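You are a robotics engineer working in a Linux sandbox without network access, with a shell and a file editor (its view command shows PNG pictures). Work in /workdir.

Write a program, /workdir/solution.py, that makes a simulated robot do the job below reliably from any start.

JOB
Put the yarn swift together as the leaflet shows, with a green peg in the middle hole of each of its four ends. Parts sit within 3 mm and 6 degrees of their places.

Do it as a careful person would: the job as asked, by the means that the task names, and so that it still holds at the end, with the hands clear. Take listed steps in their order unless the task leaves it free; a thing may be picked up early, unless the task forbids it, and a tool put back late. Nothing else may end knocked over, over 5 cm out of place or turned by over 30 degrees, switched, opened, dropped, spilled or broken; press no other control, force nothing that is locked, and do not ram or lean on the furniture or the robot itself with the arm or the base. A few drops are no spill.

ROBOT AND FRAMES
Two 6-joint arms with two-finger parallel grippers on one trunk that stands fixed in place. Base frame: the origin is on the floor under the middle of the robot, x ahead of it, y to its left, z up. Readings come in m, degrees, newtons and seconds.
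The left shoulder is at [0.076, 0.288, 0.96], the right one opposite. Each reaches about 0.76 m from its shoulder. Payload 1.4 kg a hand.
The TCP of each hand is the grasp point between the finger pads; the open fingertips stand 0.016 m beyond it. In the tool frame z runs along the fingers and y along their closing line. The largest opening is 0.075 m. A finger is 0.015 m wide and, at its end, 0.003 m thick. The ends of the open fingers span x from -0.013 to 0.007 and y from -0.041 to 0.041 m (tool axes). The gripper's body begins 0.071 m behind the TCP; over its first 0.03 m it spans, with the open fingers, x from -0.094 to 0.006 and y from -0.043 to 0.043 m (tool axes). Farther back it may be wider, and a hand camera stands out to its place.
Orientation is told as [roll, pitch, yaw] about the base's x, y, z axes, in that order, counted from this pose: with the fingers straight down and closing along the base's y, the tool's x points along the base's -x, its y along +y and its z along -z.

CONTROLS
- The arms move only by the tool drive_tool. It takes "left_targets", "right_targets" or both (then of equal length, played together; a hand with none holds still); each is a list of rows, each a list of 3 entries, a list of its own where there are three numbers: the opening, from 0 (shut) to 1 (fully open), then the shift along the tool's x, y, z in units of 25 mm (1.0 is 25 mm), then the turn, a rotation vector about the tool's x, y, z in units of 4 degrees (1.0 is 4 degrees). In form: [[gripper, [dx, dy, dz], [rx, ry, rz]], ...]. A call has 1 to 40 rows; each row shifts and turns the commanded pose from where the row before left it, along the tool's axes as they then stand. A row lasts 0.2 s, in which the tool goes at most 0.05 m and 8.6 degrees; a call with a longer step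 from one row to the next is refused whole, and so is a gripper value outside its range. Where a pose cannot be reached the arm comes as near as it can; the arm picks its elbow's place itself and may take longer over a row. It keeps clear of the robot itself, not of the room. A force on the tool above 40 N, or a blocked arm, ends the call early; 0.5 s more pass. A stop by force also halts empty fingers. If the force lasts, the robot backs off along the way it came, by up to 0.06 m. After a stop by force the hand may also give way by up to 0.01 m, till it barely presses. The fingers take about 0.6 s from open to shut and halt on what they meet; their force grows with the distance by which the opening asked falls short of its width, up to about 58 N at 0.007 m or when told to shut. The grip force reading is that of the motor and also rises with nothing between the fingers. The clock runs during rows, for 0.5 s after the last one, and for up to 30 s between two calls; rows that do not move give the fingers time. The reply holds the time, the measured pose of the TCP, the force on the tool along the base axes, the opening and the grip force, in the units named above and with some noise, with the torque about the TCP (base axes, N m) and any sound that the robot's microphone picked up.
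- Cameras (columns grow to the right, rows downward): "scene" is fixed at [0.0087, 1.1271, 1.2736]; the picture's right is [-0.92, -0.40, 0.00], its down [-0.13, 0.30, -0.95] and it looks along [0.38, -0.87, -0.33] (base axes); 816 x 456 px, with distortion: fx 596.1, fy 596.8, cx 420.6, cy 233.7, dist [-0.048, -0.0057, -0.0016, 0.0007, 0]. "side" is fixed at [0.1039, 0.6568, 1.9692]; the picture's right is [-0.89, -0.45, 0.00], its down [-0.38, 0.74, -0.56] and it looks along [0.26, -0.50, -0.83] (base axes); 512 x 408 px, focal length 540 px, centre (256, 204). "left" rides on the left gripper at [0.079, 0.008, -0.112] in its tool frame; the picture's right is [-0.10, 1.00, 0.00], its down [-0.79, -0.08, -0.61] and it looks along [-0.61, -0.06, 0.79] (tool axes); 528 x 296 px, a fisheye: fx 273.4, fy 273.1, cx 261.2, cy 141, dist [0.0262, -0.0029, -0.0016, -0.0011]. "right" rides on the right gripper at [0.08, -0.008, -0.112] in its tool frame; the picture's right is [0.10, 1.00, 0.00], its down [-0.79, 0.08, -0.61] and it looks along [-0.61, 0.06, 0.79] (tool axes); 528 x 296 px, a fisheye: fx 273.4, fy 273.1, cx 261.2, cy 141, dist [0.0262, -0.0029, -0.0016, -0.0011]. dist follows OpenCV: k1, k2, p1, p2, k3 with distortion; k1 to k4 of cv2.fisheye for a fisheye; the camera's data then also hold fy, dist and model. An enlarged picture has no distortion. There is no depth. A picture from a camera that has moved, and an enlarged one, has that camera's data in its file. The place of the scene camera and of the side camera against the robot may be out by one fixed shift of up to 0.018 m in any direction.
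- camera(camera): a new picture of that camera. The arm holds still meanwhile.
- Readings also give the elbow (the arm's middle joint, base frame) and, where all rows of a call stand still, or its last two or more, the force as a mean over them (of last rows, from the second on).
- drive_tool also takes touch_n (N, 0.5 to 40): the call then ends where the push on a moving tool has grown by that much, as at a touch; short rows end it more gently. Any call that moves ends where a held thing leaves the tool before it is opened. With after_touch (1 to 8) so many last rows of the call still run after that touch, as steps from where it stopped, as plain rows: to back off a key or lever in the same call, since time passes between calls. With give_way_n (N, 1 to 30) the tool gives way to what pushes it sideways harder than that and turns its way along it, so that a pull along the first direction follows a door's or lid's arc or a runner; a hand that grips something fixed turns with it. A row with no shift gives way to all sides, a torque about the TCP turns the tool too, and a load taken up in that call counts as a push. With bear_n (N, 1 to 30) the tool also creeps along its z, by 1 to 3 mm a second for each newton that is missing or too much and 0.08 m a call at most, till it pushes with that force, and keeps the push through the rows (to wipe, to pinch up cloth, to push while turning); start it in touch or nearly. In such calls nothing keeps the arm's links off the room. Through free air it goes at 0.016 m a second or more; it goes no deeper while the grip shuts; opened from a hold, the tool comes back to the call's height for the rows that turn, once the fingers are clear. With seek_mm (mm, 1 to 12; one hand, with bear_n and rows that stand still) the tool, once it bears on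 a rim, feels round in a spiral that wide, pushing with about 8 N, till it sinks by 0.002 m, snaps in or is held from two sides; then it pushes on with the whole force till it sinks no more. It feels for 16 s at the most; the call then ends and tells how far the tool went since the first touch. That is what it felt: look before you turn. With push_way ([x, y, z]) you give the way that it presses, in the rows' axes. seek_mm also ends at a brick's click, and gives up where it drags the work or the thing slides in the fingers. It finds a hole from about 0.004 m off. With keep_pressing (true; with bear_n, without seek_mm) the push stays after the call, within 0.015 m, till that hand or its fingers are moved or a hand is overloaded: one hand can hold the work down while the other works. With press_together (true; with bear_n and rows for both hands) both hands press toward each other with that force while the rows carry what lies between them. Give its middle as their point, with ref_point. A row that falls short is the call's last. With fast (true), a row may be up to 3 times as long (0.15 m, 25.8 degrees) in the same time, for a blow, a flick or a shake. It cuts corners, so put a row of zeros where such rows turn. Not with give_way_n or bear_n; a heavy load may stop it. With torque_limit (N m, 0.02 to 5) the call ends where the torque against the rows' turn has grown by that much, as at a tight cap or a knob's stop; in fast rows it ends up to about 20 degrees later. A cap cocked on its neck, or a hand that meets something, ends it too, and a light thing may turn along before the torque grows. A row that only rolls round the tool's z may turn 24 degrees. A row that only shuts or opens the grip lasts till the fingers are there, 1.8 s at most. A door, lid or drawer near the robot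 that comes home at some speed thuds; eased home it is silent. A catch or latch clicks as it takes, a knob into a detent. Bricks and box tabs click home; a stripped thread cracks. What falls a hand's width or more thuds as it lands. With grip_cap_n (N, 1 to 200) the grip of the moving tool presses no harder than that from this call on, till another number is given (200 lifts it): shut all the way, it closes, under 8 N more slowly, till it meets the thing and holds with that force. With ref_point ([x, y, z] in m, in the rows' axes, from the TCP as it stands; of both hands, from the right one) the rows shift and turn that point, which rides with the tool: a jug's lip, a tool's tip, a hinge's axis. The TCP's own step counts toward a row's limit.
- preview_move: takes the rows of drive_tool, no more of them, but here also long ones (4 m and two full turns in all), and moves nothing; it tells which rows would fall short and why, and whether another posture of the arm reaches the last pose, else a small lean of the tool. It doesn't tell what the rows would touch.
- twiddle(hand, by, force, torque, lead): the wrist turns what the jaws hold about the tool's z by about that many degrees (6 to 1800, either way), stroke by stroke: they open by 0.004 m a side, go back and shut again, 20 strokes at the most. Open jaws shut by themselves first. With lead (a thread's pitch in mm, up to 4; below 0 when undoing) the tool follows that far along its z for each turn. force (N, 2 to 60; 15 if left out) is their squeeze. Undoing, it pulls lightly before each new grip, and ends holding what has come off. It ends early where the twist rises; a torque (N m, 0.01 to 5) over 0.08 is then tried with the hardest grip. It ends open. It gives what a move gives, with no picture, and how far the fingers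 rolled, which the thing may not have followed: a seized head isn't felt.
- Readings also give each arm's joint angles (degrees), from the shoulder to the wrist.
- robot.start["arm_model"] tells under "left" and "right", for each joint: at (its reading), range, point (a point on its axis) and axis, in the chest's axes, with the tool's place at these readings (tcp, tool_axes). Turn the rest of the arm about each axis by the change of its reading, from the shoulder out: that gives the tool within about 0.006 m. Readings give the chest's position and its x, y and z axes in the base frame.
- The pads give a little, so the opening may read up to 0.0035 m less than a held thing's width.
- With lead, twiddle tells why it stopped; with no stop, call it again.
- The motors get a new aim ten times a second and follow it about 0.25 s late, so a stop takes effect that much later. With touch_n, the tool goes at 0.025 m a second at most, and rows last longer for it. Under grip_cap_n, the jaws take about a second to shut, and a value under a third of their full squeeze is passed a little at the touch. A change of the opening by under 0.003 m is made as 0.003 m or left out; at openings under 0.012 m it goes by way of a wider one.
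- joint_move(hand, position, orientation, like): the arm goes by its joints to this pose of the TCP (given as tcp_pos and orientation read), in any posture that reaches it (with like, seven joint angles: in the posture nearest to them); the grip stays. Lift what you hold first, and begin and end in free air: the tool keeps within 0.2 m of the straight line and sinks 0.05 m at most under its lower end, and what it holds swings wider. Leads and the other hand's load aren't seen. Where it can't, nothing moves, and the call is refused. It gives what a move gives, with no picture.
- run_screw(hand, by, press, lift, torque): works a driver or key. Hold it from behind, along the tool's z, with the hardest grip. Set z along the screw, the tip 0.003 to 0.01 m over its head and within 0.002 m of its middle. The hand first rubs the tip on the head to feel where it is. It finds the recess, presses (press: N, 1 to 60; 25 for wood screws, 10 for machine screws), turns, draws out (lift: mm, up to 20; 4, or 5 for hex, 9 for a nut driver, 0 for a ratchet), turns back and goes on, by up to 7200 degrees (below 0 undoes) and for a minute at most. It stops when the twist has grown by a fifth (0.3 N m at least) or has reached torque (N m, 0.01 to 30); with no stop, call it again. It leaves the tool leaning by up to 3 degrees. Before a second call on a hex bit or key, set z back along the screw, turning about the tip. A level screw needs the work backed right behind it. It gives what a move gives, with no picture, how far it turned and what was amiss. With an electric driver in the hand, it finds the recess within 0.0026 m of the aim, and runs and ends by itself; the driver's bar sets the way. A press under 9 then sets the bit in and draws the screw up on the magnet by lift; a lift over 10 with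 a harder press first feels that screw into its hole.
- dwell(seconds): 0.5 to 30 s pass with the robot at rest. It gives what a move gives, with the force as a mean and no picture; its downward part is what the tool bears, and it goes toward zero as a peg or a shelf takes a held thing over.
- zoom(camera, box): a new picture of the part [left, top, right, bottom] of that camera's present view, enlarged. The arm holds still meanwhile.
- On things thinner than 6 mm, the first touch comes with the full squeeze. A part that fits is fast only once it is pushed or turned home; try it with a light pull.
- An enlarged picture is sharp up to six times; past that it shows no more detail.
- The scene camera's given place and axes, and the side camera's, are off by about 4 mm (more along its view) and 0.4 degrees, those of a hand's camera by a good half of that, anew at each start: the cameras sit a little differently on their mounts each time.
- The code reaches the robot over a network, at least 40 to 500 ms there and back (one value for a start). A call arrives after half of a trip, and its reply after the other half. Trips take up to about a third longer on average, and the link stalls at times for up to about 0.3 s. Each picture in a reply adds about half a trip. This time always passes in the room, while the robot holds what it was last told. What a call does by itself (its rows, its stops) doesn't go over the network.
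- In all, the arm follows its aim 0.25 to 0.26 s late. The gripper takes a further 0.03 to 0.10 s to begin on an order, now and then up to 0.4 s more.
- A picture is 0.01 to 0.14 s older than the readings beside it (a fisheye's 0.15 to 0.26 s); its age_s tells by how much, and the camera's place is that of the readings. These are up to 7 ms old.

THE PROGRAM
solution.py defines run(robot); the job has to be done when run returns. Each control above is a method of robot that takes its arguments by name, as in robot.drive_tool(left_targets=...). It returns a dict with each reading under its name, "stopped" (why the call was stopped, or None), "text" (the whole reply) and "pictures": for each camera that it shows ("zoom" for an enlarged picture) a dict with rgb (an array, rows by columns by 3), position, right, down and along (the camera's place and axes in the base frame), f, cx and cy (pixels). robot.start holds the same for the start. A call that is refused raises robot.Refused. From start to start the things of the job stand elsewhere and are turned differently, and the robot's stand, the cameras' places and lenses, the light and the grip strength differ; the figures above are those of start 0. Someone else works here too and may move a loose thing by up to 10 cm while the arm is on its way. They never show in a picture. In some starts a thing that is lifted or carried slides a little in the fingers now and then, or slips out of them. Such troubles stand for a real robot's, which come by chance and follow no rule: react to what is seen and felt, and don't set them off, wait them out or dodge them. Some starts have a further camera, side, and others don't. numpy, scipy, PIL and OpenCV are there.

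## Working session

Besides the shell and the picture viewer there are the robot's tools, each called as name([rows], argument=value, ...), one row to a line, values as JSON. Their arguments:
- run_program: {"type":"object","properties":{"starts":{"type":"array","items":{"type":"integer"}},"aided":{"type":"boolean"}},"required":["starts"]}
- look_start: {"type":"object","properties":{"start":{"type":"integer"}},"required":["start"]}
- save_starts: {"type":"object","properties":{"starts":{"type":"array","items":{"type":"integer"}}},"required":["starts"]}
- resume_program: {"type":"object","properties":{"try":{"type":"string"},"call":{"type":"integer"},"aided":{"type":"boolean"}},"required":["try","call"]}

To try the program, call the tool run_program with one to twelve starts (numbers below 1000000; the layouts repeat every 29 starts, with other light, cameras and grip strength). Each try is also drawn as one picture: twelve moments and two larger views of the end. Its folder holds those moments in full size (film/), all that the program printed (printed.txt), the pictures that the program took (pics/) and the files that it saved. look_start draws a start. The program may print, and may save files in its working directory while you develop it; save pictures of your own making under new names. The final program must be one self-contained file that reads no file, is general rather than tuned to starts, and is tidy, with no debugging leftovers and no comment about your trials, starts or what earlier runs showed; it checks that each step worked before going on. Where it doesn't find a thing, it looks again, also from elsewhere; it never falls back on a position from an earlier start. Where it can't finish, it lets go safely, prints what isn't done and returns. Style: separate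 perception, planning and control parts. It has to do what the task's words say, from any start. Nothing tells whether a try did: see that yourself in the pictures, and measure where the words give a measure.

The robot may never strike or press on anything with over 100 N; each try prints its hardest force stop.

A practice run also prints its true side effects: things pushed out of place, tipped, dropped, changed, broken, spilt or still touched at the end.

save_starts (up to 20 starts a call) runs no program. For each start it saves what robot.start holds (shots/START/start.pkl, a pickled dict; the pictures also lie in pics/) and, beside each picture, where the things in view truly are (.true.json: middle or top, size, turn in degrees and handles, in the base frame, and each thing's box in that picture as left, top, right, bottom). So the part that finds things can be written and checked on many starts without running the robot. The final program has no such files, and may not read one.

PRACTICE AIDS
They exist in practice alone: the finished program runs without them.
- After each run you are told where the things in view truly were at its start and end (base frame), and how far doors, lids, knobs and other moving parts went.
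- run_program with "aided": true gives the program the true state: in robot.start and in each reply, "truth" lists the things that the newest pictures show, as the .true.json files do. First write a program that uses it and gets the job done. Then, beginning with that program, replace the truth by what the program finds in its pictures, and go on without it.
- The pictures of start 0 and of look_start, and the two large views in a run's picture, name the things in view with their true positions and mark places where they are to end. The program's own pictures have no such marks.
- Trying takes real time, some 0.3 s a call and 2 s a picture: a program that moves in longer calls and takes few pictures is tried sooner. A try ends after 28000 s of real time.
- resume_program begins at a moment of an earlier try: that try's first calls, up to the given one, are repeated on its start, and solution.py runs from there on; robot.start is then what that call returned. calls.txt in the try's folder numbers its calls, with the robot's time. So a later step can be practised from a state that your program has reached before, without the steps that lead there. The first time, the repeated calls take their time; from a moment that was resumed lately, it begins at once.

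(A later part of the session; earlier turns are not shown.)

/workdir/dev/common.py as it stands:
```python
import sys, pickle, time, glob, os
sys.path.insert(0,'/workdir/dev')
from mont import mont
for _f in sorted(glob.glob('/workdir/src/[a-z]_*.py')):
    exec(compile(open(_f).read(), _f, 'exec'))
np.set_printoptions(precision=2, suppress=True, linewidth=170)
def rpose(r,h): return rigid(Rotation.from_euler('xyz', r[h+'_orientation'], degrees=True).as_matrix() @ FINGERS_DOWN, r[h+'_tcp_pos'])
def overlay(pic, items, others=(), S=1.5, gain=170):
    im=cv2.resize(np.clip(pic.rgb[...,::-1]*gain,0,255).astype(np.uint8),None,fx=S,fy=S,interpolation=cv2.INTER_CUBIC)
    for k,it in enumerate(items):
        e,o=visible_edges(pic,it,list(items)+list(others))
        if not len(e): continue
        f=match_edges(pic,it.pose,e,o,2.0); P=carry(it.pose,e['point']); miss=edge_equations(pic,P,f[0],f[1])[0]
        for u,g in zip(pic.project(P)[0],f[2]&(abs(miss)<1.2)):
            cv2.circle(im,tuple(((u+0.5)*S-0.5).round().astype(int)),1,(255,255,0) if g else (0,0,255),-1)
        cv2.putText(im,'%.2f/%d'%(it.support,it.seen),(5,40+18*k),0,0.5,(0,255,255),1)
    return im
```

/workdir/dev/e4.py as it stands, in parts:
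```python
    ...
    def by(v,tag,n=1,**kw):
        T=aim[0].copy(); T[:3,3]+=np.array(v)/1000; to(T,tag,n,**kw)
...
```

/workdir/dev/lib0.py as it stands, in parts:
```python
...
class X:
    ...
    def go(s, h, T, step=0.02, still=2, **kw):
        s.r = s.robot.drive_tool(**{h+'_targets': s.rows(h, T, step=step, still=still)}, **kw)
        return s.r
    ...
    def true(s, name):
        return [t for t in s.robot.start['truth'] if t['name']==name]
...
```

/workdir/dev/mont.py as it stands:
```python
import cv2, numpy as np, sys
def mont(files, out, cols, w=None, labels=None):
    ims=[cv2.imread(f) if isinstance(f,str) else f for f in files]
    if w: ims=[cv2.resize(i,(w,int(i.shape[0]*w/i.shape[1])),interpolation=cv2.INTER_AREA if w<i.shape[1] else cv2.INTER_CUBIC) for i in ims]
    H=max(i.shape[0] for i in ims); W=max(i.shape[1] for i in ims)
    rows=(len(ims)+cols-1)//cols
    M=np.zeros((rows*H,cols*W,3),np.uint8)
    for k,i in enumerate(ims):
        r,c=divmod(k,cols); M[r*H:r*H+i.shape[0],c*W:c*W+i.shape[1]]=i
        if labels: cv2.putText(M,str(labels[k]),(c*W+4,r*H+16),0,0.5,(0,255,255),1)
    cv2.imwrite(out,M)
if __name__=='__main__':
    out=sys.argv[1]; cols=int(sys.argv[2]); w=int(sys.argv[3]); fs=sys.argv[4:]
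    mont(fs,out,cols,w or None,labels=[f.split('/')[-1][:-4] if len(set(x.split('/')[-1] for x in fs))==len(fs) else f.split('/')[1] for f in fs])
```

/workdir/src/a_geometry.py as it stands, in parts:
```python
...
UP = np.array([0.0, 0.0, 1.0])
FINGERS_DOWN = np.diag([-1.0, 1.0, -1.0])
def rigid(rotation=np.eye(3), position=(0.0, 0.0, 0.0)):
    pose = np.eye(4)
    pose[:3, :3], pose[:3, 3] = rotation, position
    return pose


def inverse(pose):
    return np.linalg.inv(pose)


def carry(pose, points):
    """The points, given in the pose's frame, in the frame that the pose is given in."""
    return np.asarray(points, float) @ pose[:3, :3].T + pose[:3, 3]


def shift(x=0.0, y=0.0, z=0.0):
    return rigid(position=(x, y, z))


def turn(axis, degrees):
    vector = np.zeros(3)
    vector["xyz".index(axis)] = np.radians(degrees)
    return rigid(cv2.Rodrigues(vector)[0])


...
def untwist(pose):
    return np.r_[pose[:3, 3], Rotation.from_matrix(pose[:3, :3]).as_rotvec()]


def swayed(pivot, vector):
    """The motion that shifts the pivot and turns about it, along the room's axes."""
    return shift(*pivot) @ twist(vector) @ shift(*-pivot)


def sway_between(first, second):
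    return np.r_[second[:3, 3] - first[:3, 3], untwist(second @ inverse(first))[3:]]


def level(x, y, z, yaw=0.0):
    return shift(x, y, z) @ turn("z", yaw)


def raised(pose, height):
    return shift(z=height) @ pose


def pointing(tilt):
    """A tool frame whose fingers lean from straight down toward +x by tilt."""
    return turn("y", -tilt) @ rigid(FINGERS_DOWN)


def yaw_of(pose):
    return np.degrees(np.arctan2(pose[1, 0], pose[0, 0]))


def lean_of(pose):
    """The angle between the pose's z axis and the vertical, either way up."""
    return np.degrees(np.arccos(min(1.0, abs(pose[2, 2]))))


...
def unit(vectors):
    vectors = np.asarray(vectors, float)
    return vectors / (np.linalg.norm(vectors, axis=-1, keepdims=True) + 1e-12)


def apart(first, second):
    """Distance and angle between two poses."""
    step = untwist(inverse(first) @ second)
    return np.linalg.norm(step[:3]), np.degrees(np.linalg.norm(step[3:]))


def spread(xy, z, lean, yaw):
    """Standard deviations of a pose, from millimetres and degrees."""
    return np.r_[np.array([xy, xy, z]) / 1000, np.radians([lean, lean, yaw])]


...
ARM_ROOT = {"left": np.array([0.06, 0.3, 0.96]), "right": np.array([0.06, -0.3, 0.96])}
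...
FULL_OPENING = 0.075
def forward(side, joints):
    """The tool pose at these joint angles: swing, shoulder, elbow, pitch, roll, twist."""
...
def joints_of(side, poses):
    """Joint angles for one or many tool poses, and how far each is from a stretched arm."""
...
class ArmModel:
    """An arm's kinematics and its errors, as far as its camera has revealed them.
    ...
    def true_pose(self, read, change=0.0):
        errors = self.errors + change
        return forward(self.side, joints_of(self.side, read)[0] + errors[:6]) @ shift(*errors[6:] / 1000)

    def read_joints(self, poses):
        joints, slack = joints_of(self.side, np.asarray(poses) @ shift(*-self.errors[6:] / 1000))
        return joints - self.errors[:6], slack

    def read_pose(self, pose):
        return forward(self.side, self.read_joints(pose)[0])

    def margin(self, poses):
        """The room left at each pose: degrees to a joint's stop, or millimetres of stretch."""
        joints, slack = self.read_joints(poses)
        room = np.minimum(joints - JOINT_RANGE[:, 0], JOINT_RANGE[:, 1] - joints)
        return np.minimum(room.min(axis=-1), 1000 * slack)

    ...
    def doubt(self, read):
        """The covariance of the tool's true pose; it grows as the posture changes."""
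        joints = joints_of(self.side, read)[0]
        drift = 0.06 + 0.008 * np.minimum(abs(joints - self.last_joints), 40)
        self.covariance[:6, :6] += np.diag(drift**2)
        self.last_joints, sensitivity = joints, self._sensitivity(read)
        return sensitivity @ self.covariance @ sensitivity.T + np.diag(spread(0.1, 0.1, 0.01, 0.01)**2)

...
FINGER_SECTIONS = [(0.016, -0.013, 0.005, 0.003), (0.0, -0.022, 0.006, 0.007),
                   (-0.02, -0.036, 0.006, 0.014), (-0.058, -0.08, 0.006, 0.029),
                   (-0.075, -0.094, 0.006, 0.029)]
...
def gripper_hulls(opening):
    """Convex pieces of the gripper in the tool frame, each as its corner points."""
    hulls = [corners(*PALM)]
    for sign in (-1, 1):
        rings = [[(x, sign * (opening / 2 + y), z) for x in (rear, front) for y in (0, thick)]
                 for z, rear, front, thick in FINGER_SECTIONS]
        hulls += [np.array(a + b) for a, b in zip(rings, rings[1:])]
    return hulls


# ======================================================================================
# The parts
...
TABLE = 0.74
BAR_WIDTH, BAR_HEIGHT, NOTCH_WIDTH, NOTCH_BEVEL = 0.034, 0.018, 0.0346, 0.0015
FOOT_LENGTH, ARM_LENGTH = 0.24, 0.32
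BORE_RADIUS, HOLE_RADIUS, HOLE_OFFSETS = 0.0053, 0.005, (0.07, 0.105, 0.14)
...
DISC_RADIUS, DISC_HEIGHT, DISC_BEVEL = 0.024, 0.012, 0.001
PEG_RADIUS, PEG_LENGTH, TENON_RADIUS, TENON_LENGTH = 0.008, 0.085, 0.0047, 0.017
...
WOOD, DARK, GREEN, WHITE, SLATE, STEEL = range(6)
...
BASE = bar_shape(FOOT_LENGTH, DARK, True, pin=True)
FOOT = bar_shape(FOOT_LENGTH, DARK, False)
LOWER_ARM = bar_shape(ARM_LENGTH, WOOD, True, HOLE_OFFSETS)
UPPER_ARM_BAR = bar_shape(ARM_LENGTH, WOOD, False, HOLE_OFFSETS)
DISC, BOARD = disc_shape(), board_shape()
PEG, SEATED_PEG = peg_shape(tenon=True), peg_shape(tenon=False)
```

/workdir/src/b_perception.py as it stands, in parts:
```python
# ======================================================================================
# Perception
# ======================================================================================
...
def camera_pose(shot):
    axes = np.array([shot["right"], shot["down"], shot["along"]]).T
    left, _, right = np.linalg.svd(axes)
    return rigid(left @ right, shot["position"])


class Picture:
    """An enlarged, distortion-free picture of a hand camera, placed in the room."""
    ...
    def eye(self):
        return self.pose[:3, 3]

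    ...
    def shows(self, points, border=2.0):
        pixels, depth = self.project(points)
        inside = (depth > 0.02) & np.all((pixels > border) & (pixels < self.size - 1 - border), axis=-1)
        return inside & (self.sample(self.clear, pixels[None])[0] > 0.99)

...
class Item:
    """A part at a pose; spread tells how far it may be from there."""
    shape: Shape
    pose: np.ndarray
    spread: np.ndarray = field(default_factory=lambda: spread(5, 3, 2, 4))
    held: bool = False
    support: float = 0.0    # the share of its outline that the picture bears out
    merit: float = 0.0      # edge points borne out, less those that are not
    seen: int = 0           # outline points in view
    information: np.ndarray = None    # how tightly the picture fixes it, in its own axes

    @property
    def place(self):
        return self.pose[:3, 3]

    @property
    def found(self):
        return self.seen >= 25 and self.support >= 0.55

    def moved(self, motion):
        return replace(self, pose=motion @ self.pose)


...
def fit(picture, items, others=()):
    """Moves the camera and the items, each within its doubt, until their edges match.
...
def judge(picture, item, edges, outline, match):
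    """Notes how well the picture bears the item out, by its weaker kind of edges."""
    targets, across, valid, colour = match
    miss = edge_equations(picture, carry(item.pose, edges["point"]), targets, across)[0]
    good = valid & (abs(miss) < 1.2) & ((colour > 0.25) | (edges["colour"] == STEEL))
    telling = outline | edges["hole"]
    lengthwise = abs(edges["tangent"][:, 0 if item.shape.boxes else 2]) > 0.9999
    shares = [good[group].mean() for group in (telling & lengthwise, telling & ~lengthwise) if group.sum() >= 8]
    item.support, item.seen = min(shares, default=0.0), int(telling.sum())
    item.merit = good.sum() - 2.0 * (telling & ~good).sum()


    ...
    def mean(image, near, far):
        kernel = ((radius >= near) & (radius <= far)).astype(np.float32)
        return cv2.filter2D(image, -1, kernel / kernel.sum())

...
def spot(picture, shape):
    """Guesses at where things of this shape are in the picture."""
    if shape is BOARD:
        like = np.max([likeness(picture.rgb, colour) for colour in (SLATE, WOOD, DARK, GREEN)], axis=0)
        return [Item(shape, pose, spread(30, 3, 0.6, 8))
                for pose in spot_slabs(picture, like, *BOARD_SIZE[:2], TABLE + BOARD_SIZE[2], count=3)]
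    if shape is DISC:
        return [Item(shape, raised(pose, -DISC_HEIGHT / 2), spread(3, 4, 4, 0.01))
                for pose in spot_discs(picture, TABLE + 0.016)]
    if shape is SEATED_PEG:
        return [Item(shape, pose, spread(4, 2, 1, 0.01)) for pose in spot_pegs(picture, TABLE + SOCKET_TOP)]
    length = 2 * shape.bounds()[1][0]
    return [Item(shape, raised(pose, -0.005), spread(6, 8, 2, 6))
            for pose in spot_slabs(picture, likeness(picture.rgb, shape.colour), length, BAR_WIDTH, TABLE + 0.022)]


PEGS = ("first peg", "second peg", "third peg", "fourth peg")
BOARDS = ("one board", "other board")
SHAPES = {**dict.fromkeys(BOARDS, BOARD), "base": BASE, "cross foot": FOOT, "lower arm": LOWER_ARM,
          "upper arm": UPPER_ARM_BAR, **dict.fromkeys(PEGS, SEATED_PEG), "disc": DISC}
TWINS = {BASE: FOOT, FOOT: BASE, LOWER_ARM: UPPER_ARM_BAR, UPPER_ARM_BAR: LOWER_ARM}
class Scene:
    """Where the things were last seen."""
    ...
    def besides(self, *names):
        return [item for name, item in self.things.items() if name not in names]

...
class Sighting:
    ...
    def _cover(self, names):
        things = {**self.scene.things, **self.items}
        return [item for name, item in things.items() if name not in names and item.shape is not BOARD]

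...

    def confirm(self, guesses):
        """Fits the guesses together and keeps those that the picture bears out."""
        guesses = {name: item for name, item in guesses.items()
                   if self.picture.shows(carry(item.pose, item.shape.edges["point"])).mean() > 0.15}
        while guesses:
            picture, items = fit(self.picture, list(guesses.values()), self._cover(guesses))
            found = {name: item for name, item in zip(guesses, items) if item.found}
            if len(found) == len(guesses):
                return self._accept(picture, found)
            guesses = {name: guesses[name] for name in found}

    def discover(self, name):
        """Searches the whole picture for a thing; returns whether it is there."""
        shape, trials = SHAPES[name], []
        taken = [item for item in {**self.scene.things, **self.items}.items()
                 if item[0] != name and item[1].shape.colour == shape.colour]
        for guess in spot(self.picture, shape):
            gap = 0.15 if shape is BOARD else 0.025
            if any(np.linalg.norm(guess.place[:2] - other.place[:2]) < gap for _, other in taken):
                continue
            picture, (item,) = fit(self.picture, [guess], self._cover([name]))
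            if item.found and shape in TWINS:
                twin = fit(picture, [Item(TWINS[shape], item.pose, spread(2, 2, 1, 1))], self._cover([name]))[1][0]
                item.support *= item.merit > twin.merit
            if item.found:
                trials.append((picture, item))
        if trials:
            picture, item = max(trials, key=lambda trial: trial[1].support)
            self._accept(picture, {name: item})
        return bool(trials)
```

```bash
cd /workdir; python3 - <<'E'
s=open('src/a_geometry.py').read()
s=s.replace('''    return np.r_[np.array([xy, xy, z]) / 1000, np.radians([lean, lean, yaw])]''','''    return np.r_[np.array([xy, xy, z]) / 1000, np.radians(np.r_[np.ones(2) * lean, yaw])]''')
s=s.replace('''# ======================================================================================
# The parts''','''def gripper_points(opening):
    """Points on the fingers, and on the palm, wrist and camera, in the tool frame."""
    z, rear, front, thick = np.array(FINGER_SECTIONS[::-1]).T
    fingers = [(x, sign * (opening / 2 + y), height)
               for height in np.arange(0.016, -0.07, -0.006) for sign in (-1, 1)
               for x in np.linspace(np.interp(height, z, rear), np.interp(height, z, front), 5)
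               for y in (0, np.interp(height, z, thick))]
    palm = itertools.product(np.linspace(-0.094, 0.006, 7), np.linspace(-0.048, 0.048, 7),
                             np.linspace(-0.27, -0.064, 10))
    camera = itertools.product(np.linspace(0.02, 0.096, 6), (-0.022, 0, 0.022), (-0.128, -0.112, -0.096))
    return np.array(fingers), np.array(list(palm) + list(camera))


# ======================================================================================
# The parts''').replace("    return hulls\n\n\ndef gripper_points","    return hulls\n\n\ndef gripper_points")
open('src/a_geometry.py','w').write(s)

s=open('src/b_perception.py').read()
s=s.replace("spread(6, 8, 2, 6))","spread(6, 8, (0.5, 2), 6))")
s=s.replace('''    item.merit = good.sum() - 2.0 * (telling & ~good).sum()
''','''    middle = abs(edges["point"][:, 0]) < 0.021
    item.merit = (good & middle).sum() - 2.0 * (telling & middle & ~good).sum()
''')
s=s.replace("    merit: float = 0.0      # edge points borne out, less those that are not","    merit: float = 0.0      # edge points borne out around its middle, less those that are not")
old=s[s.index("    def discover"):]
new='''    def is_twin(self, name, item):
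        """Whether the middle of this bar looks more like that of its look-alike."""
        if item.shape not in TWINS:
            return False
        twin = Item(TWINS[item.shape], item.pose, spread(1, 1, 0.3, 0.3))
        own = replace(twin, shape=item.shape)
        merits = [fit(self.picture, [guess], self._cover([name]))[1][0].merit for guess in (own, twin)]
        return merits[1] >= merits[0]

    def discover(self, name):
        """Searches the whole picture for a thing; returns whether it is there."""
        shape, trials = SHAPES[name], []
        taken = [item for other, item in {**self.scene.things, **self.items}.items()
                 if other != name and item.shape.colour == shape.colour]
        for guess in spot(self.picture, shape):
            gap = 0.15 if shape is BOARD else 0.025
            if all(np.linalg.norm(guess.place[:2] - other.place[:2]) > gap for other in taken):
                trial = copy.copy(self)
                trial.confirm({name: guess})
                item = trial.items.get(name)
                if trial.picture is not self.picture and trial.in_view(item) > 0.7 \\
                        and trial.picture.shows(item.place[None])[0] and not trial.is_twin(name, item):
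                    trials.append(trial)
        if trials:
            best = max(trials, key=lambda trial: trial.items[name].support)
            self.picture, self.items = best.picture, best.items
        return bool(trials)
'''
s=s.replace(old,new)
s=s.replace('''    def confirm(self, guesses):
        """Fits the guesses together and keeps those that the picture bears out."""
        guesses = {name: item for name, item in guesses.items()
                   if self.picture.shows(carry(item.pose, item.shape.edges["point"])).mean() > 0.15}
''','''    def in_view(self, item):
        return self.picture.shows(carry(item.pose, item.shape.edges["point"])).mean()

    def confirm(self, guesses):
        """Fits the guesses together and keeps those that the picture bears out."""
        guesses = {name: item for name, item in guesses.items() if self.in_view(item) > 0.1}
''')
open('src/b_perception.py','w').write(s)
E
cat > src/c_planning.py <<'E'


# ======================================================================================
# Planning
# ======================================================================================

SIDES = {"left": 1, "right": -1}
PEG_HOLE = HOLE_OFFSETS[1]
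DISC_SEAT = (BAR_HEIGHT + DISC_HEIGHT) / 2
ARM_SEAT = BAR_HEIGHT + DISC_HEIGHT
SHIFTING_COST = 12.0    # what it takes to be worth moving the base before building on it


@dataclass
class Grip:
    """A way to hold a part."""
    tool: np.ndarray    # the tool's pose in the part's frame
    width: float
    opening: float      # of the fingers on the way to the part and away from it
    depth: float        # how far the fingertips reach down past the part's top
    cost: float


@dataclass
class Transfer:
    """How one hand takes a part, turned by spin about its axis, and sets it down again."""
    side: str
    grip: Grip
    spin: float
    seat_spin: float
    cost: float


def grip_at(x, tip_height, tilt):
    """The tool pose whose lowest fingertip corner is at this height."""
    drop = 0.016 * np.cos(np.radians(tilt)) + 0.005 * np.sin(np.radians(tilt))
    return shift(x, 0, tip_height + drop) @ pointing(tilt)


def grips_for(shape):
    """The grips that suit a part, and the turns about its axis that leave it the same."""
    if shape is DISC:
        return [Grip(grip_at(-0.012 * np.sin(np.radians(tilt)) - 0.002, -0.0035, tilt), 2 * DISC_RADIUS, 0.066,
                     0.01, (tilt / 12)**2) for tilt in (5, 15, 25, 35, 42)], range(0, 360, 15)
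    if shape.colour == GREEN:
        return [Grip(grip_at(0.0, PEG_LENGTH - 0.03, tilt), 2 * PEG_RADIUS, 0.04, 0.03, ((tilt - 20) / 10)**2)
                for tilt in (10, 20, 28, 35, 42)], range(0, 360, 15)
    return [Grip(grip_at(-offset, -0.0045, tilt), BAR_WIDTH, 0.052, 0.014,
                 ((tilt - 15) / 9)**2 + 200 * (offset - 0.045))
            for tilt in (5, 15, 25, 35) for offset in (0.045, 0.065)], (0, 180)


def nearest_gap(points, things):
    return min([item.shape.distance(carry(inverse(item.pose), points)).min() for item in things], default=1.0)


def reach_cost(margin):
    return np.where(margin > 2, 400 / (np.maximum(margin, 2) + 5), np.inf)


def crowding_cost(tool, opening, things):
    fingers, body = (carry(tool, points) for points in gripper_points(opening))
    raised_things = [item for item in things if item.shape is not BOARD]
    gap = min(nearest_gap(fingers, raised_things), nearest_gap(body, things) - 0.005,
              body[:, 2].min() - TABLE - 0.005)
    return 2000 * max(0.0, 0.012 - gap) if gap > 0 else 100 - 5000 * gap


def best_spin(arm, pose, grip, spins, things):
    """The cheapest way to have the tool at a part in this pose: its cost and its spin."""
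    tools = np.array([pose @ turn("z", spin) @ grip.tool for spin in spins])
    costs = reach_cost(np.minimum(arm.margin(tools), arm.margin(raised(tools, 0.05))))
    costs = costs + 0.02 * abs(arm.read_joints(tools)[0][:, 5])
    best = (np.inf, 0.0)
    for k in np.argsort(costs):
        if costs[k] < best[0]:
            best = min(best, (costs[k] + crowding_cost(tools[k], grip.opening, things), spins[k]))
    return best


def plan_transfer(arms, item, seat, things):
    """The easiest way for one hand to bring the item to its seat, or None."""
    grips, spins = grips_for(item.shape)
    plans = []
    for arm, grip in itertools.product(arms, grips):
        (take, spin), (put, seat_spin) = (best_spin(arm, pose, grip, spins, things) for pose in (item.pose, seat))
        plans.append(Transfer(arm.side, grip, spin, seat_spin, take + put + grip.cost))
    best = min(plans, key=lambda plan: plan.cost)
    return best if np.isfinite(best.cost) else None


def footprint(half_length, step=0.02):
    """Points around a bar that lies along x."""
    xs = np.linspace(-half_length, half_length, round(2 * half_length / step) + 1)
    return np.array([(x, y, 0) for x in xs for y in (-BAR_WIDTH / 2, BAR_WIDTH / 2)])


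def site_costs(sites, bar_arm, peg_arm, boards, loose):
    """What it would cost to build the swift with its base at each of these poses."""
    def cheapest(arm, seats, shape, spins):
        costs = [reach_cost(arm.margin(raised(seats @ turn("z", spin) @ grip.tool, 0.04))) + grip.cost
                 for grip in grips_for(shape)[0] for spin in spins]
        return np.min(costs, axis=0)

    costs = sum(2 * cheapest(bar_arm, sites @ level(0, 0, ARM_SEAT, yaw), FOOT, (0, 180)) for yaw in (0, 90))
    for yaw in range(0, 360, 90):
        holes = (sites @ turn("z", yaw) @ shift(PEG_HOLE, 0, ARM_SEAT + BAR_HEIGHT / 2))[:, :3, 3]
        away = holes - ARM_ROOT[peg_arm.side]
        seats = np.tile(np.eye(4), (len(sites), 1, 1))
        seats[:, :3, 3] = holes
        seats[:, :3, :3] = Rotation.from_rotvec(np.outer(np.arctan2(away[:, 1], away[:, 0]), UP)).as_matrix()
        costs = costs + cheapest(peg_arm, seats, PEG, (0,))
    bar = footprint(FOOT_LENGTH / 2)
    cross = np.r_[bar, carry(turn("z", 90), bar)]
    feet = (cross @ sites[:, :3, :3].transpose(0, 2, 1) + sites[:, None, :3, 3]).reshape(-1, 3)
    gaps = [np.ones(len(feet))]
    for item in boards + loose:
        feet[:, 2] = item.place[2] - 0.002 * (item.shape is BOARD)
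        gaps.append(item.shape.distance(carry(inverse(item.pose), feet)) - 0.02 * (item.shape is DISC))
    gap = np.min(gaps, axis=0).reshape(len(sites), -1).min(axis=1)
    return costs + np.where(gap > 0.012, 1000 * np.maximum(0.03 - gap, 0), np.inf)


def plan_site(arms, scene):
    """Where to build: the base's own pose, or a pose between the boards that suits both arms."""
    base, boards = scene.things["base"], scene.boards()
    loose = scene.besides("base", *BOARDS)
    bar_arm, peg_arm = sorted(arms, key=lambda arm: -SIDES[arm.side] * scene.things["cross foot"].place[1])
    rim = np.concatenate([carry(board.pose, board.shape.edges["point"]) for board in boards])
    table = cv2.convexHull(rim[:, :2].astype(np.float32))
    sites = np.array([level(x, y, TABLE + BAR_HEIGHT / 2, yaw)
                      for x in np.arange(0.3, 0.66, 0.015) for y in np.arange(-0.27, 0.28, 0.015)
                      if cv2.pointPolygonTest(table, (x, y), True) > 0.115 for yaw in range(0, 180, 15)])
    costs = site_costs(np.r_[base.pose[None], sites], bar_arm, peg_arm, boards, loose)
    best = (costs[0], None)
    for k in np.argsort(costs[1:])[:40]:
        if costs[k + 1] + SHIFTING_COST < best[0]:
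            transfer = plan_transfer(arms, base, sites[k], scene.besides("base"))
            if transfer:
                best = min(best, (costs[k + 1] + SHIFTING_COST + 0.2 * transfer.cost, k), key=lambda pair: pair[0])
    return None if best[1] is None else sites[best[1]]


def overview(arm, point, swing=0.0, distance=0.45):
    """A tool pose from which the hand's camera has the surroundings of the point in clear view."""
    away = np.subtract(point[:2], ARM_ROOT[arm.side][:2])
    yaw = np.degrees(np.arctan2(away[1], away[0])) + swing
    poses = np.array([level(*point[:2], TABLE, yaw) @ pointing(tilt) @ turn("y", -18) @ shift(z=-distance)
                      @ turn("y", 18) @ shift(-0.079, 0, 0.112) for tilt in (10, 20, 30, 40, 50)])
    return poses[np.argmax(np.minimum(arm.margin(poses), 20))]


def blend(side, start, end, shares):
    """Poses on the straight line between two, turning as the joints would."""
    first, last = joints_of(side, np.array([start, end]))[0]
    poses = [forward(side, first + share * (last - first)) for share in shares]
    return [rigid(pose[:3, :3], start[:3, 3] + share * (end - start)[:3, 3]) for pose, share in zip(poses, shares)]


def plan_route(arm, start, goal, opening, load, things):
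    """Waypoints to the goal: straight if the way is free, else as little higher as needed."""
    points = np.concatenate([*gripper_points(opening), load])

    def gap(poses):
        return nearest_gap(np.concatenate([carry(pose, points) for pose in poses]), things)

    needed = min(0.018, 0.9 * gap([start]), 0.9 * gap([goal]))
    for lift in np.arange(0.0, 0.2, 0.02):
        height = min(start[2, 3], goal[2, 3]) + lift
        first, last = (raised(pose, max(0.0, height - pose[2, 3])) for pose in (start, goal))
        if gap(blend(arm.side, first, last, np.linspace(0, 1, 25))) >= needed:
            break
    return [first, last, goal]
E
cat > src/d_control.py <<'E'


# ======================================================================================
# Control
# ======================================================================================

ROW_SHIFT, ROW_TURN, ROWS_PER_CALL = 0.025, 4.0, 40
WIDE_VIEW = np.radians([-41, -31, 41, 31])


class Mishap(Exception):
    """A step went wrong in a way that calls for a fresh look and another go."""


class Hand:
    """One arm with its gripper and camera; all poses are true ones, as far as they are known."""

    def __init__(self, robot, side):
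        self.robot, self.side, self.arm = robot, side, ArmModel(side)
        self._note(robot.start)
        self.lens = robot.start["pictures"][side]
        self.mount = inverse(self.read) @ camera_pose(self.lens)
        self.aim, self.order = self.read, min(1.0, self.opening / FULL_OPENING)
        self.gains = None

    def _note(self, reply):
        angles = reply[f"{self.side}_orientation"]
        self.read = rigid(Rotation.from_euler("xyz", angles, degrees=True).as_matrix() @ FINGERS_DOWN,
                          reply[f"{self.side}_tcp_pos"])
        self.opening = reply[f"{self.side}_gripper_width"]

    @property
    def pose(self):
        return self.arm.true_pose(self.read)

    def _drive(self, aims, **options):
        """Sends the commanded pose through the aims; returns why it was stopped, if it was."""
        aims = [self.aim, *aims, aims[-1]]
        steps = [untwist(inverse(first) @ second) for first, second in zip(aims, aims[1:])]
        rows = [[self.order, (step[:3] / ROW_SHIFT).tolist(), (np.degrees(step[3:]) / ROW_TURN).tolist()]
                for step in steps]
        for first in range(0, len(rows), ROWS_PER_CALL):
            reply = self.robot.drive_tool(**{f"{self.side}_targets": rows[first:first + ROWS_PER_CALL]}, **options)
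            self._note(reply)
            if reply["stopped"]:
                self.aim = self.read
                return reply["stopped"]
        self.aim = aims[-1]
        return None

    def _glide(self, waypoints, pace):
        """Rows' aims through the waypoints, easing in and out of each leg."""
        aims, start = [], self.aim
        for end in waypoints:
            joints = joints_of(self.side, np.array([start, end]))[0]
            distance, angle = apart(start, end)
            count = int(np.ceil(max(distance / pace, angle / 4, np.ptp(joints, axis=0).max() / 4.5) - 0.01))
            shares = (1 - np.cos(np.pi * np.arange(1, count) / max(count, 1))) / 2
            aims += blend(self.side, start, end, shares) + [end] * (count > 0)
            start = end
        return aims or [start]

    def move(self, *waypoints, pace=0.025):
        """Goes through free air; ends within a few millimetres of the last waypoint."""
        stopped = self._drive(self._glide([self.arm.read_pose(pose) for pose in waypoints], pace))
        distance, angle = apart(self.aim, self.read)
        if distance > 0.03 or angle > 5:
            self.aim = self.read
        return stopped

    def nudge(self, goal, pace=0.008, **options):
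        """Goes to a pose nearby, making up for what the arm now trails its command by."""
        goal = self.arm.read_pose(goal)
        lag = sway_between(self.read, self.aim)
        lag = np.clip(lag, [-0.005, -0.005, -0.005] + [-0.03] * 3, [0.005, 0.005, 0.02] + [0.03] * 3)
        return self._drive(self._glide([swayed(goal[:3, 3], lag) @ goal], pace), **options)

    def press(self, depth):
        """Pushes down as hard as the soft arm does when commanded that much lower, and lets up."""
        low = raised(self.aim, -depth)
        return self._drive(self._glide([low], 0.005) + [low] + [raised(low, depth / 2), self.aim])

    def set_opening(self, opening):
        self.order = opening / FULL_OPENING
        self._drive([self.aim] * 3)

    def view_of(self, points):
        """The angles, left, top, right and bottom, within which the camera sees the points."""
        local = carry(inverse(self.pose @ self.mount), points)
        angles = unit(local[:, :2]) * np.arctan2(np.hypot(local[:, 0], local[:, 1]), local[:, 2])[:, None]
        return np.r_[angles.min(axis=0) - 0.05, angles.max(axis=0) + 0.05]

    def picture(self, view=WIDE_VIEW):
        height, width = self.lens["rgb"].shape[:2]
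        box = np.clip(view * self.lens["f"] + [self.lens["cx"], self.lens["cy"]] * 2, 0, [width, height] * 2)
        shot = self.robot.zoom(camera=self.side, box=[int(edge) for edge in box])["pictures"]["zoom"]
        self.read = camera_pose(shot) @ inverse(self.mount)
        picture = Picture(shot, self.pose, self.mount, self.arm.doubt(self.read), self.opening, self.gains)
        self.gains = picture.gains
        return picture

    def learn(self, picture, corrected):
        self.arm.learn(self.read, picture.doubt, corrected.tool, corrected.doubt)
E
cat > dev/t10.py <<'E'
from common import *
import json
def layout(s):
    seen={}
    for f in glob.glob(f'shots/{s}/pics/*.true.json'):
        d=json.load(open(f)); d=d.get('things',d) if isinstance(d,dict) else d
        for t in d: seen[(t['name'],tuple(t['centre']))]=t
    sc=Scene(); pegs=list(PEGS); boards=list(BOARDS)
    for t in seen.values():
        n=t['name']; x,y,z=t['centre']
        if n=='swift base': sc.things['base']=Item(BASE,level(x,y,0.749,t['yaw']))
        elif n=='dark cross foot': sc.things['cross foot']=Item(FOOT,level(x,y,z,t['yaw']))
        elif n=='swift arm': sc.things['lower arm' if t['tilt']<90 else 'upper arm']=Item(LOWER_ARM if t['tilt']<90 else UPPER_ARM_BAR,level(x,y,z,t['yaw']))
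        elif n=='bearing disc': sc.things['disc']=Item(DISC,level(x,y,z))
        elif 'peg board' in n or 'bar board' in n: sc.things[boards.pop(0)]=Item(BOARD,level(x,y,0.746,t['yaw']+90))
        elif 'yarn peg' in n: sc.things[pegs.pop(0)]=Item(SEATED_PEG,level(x,y,0.764))
    return sc
if __name__=='__main__':
  arms=[ArmModel('left'),ArmModel('right')]
  for s in range(19):
    sc=layout(s); t0=time.time()
    if len(sc.things)<11: print(s,'missing',set(SHAPES)-set(sc.things))
    if 'base' not in sc.things or 'cross foot' not in sc.things or len(sc.boards())<2: continue
    site=plan_site(arms,sc); b=sc.things['base']; t1=time.time()-t0
    out='%2d %.1fs base %.2f %.2f %4.0f -> '%(s,t1,*b.place[:2],yaw_of(b.pose))+('stay' if site is None else '%.2f %.2f %4.0f'%(*site[:2,3],yaw_of(site)))
    W=b.pose if site is None else site
    steps=([('base',W)] if site is not None else [])+[('cross foot',W@turn('z',90)),('disc',W@shift(z=DISC_SEAT)),('lower arm',W@shift(z=ARM_SEAT)),('upper arm',W@shift(z=ARM_SEAT)@turn('z',90))]+[(p,W@turn('z',90*k)@shift(PEG_HOLE,0,ARM_SEAT+0.009)) for k,p in enumerate(PEGS)]
    for n,seat in steps:
        if n not in sc.things: continue
        p=plan_transfer(arms,sc.things[n],seat,sc.besides(n))
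        if p is None: out+=' | %s NONE'%n[:4]
        else:
            a=arms[p.side=='right']
            out+=' | %s %s%.0f m%.0f/%.0f c%.0f'%(n[:2],p.side[0],lean_of(p.grip.tool),a.margin(sc.things[n].pose@turn('z',p.spin)@p.grip.tool),a.margin(seat@turn('z',p.seat_spin)@p.grip.tool),p.cost)
        sc.things[n].pose=seat
    print(out)
E
python3 dev/t10.py
```

```text
 0 2.5s base 0.49 -0.01  -12 -> 0.45 -0.03    0 | ba l25 m66/61 c16 | cr l15 m63/46 c21 | di r35 m48/66 c38 | lo l25 m59/57 c16 | up l25 m62/51 c21 | fi r35 m53/53 c19 | se r35 m57/62 c17 | th r28 m68/60 c13 | fo r28 m65/66 c14
 1 3.7s base 0.44 -0.06  149 -> 0.39 0.00    0 | ba l25 m71/68 c14 | cr l15 m55/58 c19 | di r25 m62/70 c34 | lo l25 m69/64 c15 | up l15 m54/53 c20 | fi r35 m43/66 c19 | se r28 m43/53 c19 | th r28 m58/55 c14 | fo r28 m54/57 c14
 2 0.6s base 0.54 0.05   13 -> 0.45 0.08    0 | ba l25 m56/64 c16 | cr l15 m62/51 c20 | di r25 m61/54 c47 | lo l25 m60/66 c15 | up l25 m64/48 c21 | fi l35 m61/61 c16 | se r42 m48/33 c30 | th r35 m71/73 c14 | fo r35 m63/73 c14
 3 1.1s base 0.55 0.17    5 -> 0.47 0.03    0 | ba l25 m72/69 c14 | cr l25 m60/53 c21 | di r42 m47/71 c41 | lo l25 m65/64 c14 | up l25 m62/50 c21 | fi l42 m49/60 c21 | se r42 m49/52 c22 | th r35 m67/65 c14 | fo r35 m68/70 c14
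 4 1.1s base 0.54 0.04   62 -> 0.51 -0.03    0 | ba r35 m62/67 c18 | cr l25 m72/42 c23 | di r42 m37/73 c61 | lo l25 m71/50 c17 | up l25 m74/38 c24 | fi r42 m52/35 c28 | se r42 m50/56 c20 | th r35 m76/63 c14 | fo r35 m75/72 c14
 5 1.3s base 0.48 -0.22 -175 -> 0.44 -0.06    0 | ba r15 m66/62 c14 | cr l25 m56/57 c21 | disc NONE | lo l25 m57/53 c17 | up l25 m52/52 c22 | fi r35 m48/64 c18 | se r28 m48/55 c16 | th r28 m69/52 c14 | fo r28 m68/61 c14
 6 1.3s base 0.49 0.05  -37 -> 0.41 0.06  105 | ba l25 m74/60 c14 | cr l15 m50/61 c20 | di r35 m58/74 c37 | lo l15 m64/57 c16 | up l25 m64/59 c20 | fi l28 m52/48 c17 | se r28 m44/65 c17 | th r28 m62/63 c14 | fo r42 m52/53 c21
 7 4.1s base 0.49 0.07   46 -> 0.36 0.05   90 | ba r25 m57/69 c15 | cr l15 m38/57 c21 | di r25 m64/74 c34 | lo l15 m42/57 c17 | up l15 m42/58 c21 | fi l35 m53/48 c19 | se r28 m37/61 c18 | th r28 m51/58 c14 | fo r28 m49/51 c17
 8 0.5s base 0.38 0.01  123 -> stay | cr l5 m49/38 c24 | di r25 m70/69 c34 | lo l15 m51/62 c15 | up l15 m58/34 c24 | fi l35 m58/47 c18 | se r20 m38/56 c18 | th r28 m50/65 c15 | fo r35 m52/60 c18
 9 2.0s base 0.41 -0.04  162 -> 0.42 0.02    0 | ba l25 m72/70 c15 | cr l15 m51/54 c20 | di r35 m57/67 c36 | lo l15 m58/53 c16 | up l15 m60/49 c21 | fi l42 m50/72 c19 | se r35 m48/57 c19 | th r28 m67/63 c14 | fo r28 m65/66 c13
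10 0.4s base 0.35 -0.06  -98 -> stay | cr l15 m45/57 c21 | di r15 m51/62 c34 | lo l15 m41/49 c19 | up l15 m34/52 c24 | fi r20 m35/48 c18 | se r28 m47/63 c17 | th r28 m49/62 c15 | fo r20 m61/49 c15
11 0.6s base 0.57 -0.04 -118 -> 0.50 -0.07    0 | ba r25 m43/71 c18 | cr l35 m64/52 c24 | disc NONE | lo l35 m63/55 c19 | up l35 m57/51 c25 | fi r42 m51/56 c20 | se r35 m58/60 c17 | th r28 m64/62 c14 | fo r35 m75/67 c14
12 0.4s base 0.44 0.04   10 -> stay | cr l15 m48/57 c20 | di r35 m65/75 c35 | lo l15 m51/50 c17 | up l15 m50/52 c21 | fi r42 m40/50 c24 | se r35 m46/50 c21 | th r28 m58/66 c14 | fo r28 m61/62 c14
13 0.4s base 0.45 0.01    0 -> stay | cr l15 m62/50 c20 | di r35 m63/72 c35 | lo l15 m61/50 c16 | up l15 m63/45 c22 | fi r42 m50/58 c20 | se r35 m52/51 c19 | th r28 m67/66 c14 | fo r35 m66/63 c14
14 0.6s base 0.50 0.04  -12 -> 0.45 0.08    0 | ba l25 m72/64 c14 | cr l15 m63/51 c20 | di r42 m50/72 c40 | lo l25 m61/66 c14 | up l25 m66/48 c21 | fi l42 m68/73 c16 | se r42 m49/33 c30 | th r35 m72/73 c14 | fo r35 m65/73 c14
15 4.4s base 0.46 0.05   34 -> 0.41 0.00    0 | ba r25 m71/69 c14 | cr l15 m51/56 c20 | di r35 m43/60 c39 | lo l15 m47/52 c17 | up l15 m50/51 c21 | fi r35 m43/62 c19 | se r35 m44/65 c19 | th r28 m59/58 c14 | fo r28 m59/61 c13
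16 4.4s base 0.47 0.01 -158 -> 0.35 0.08   90 | ba r25 m72/69 c14 | cr l5 m49/56 c21 | di r25 m62/71 c33 | lo l15 m63/57 c16 | up l15 m44/50 c21 | fi l35 m56/44 c19 | se r28 m36/66 c19 | th r28 m48/60 c15 | fo r28 m45/49 c19
17 1.4s base 0.60 0.08  -75 -> 0.44 0.08    0 | ba l35 m33/52 c26 | cr l25 m61/49 c20 | di r42 m55/74 c40 | lo l25 m65/62 c14 | up l25 m63/49 c21 | fi l35 m58/65 c16 | se r42 m44/42 c26 | th r35 m67/70 c14 | fo r28 m68/62 c14
18 1.5s base 0.51 0.09  123 -> 0.41 0.06  105 | ba l25 m68/60 c15 | cr l15 m54/61 c19 | di r15 m46/47 c38 | lo l15 m63/57 c15 | up l15 m65/55 c20 | fi l35 m61/52 c17 | se r20 m45/54 c17 | th r28 m69/63 c14 | fo r42 m53/53 c21
```

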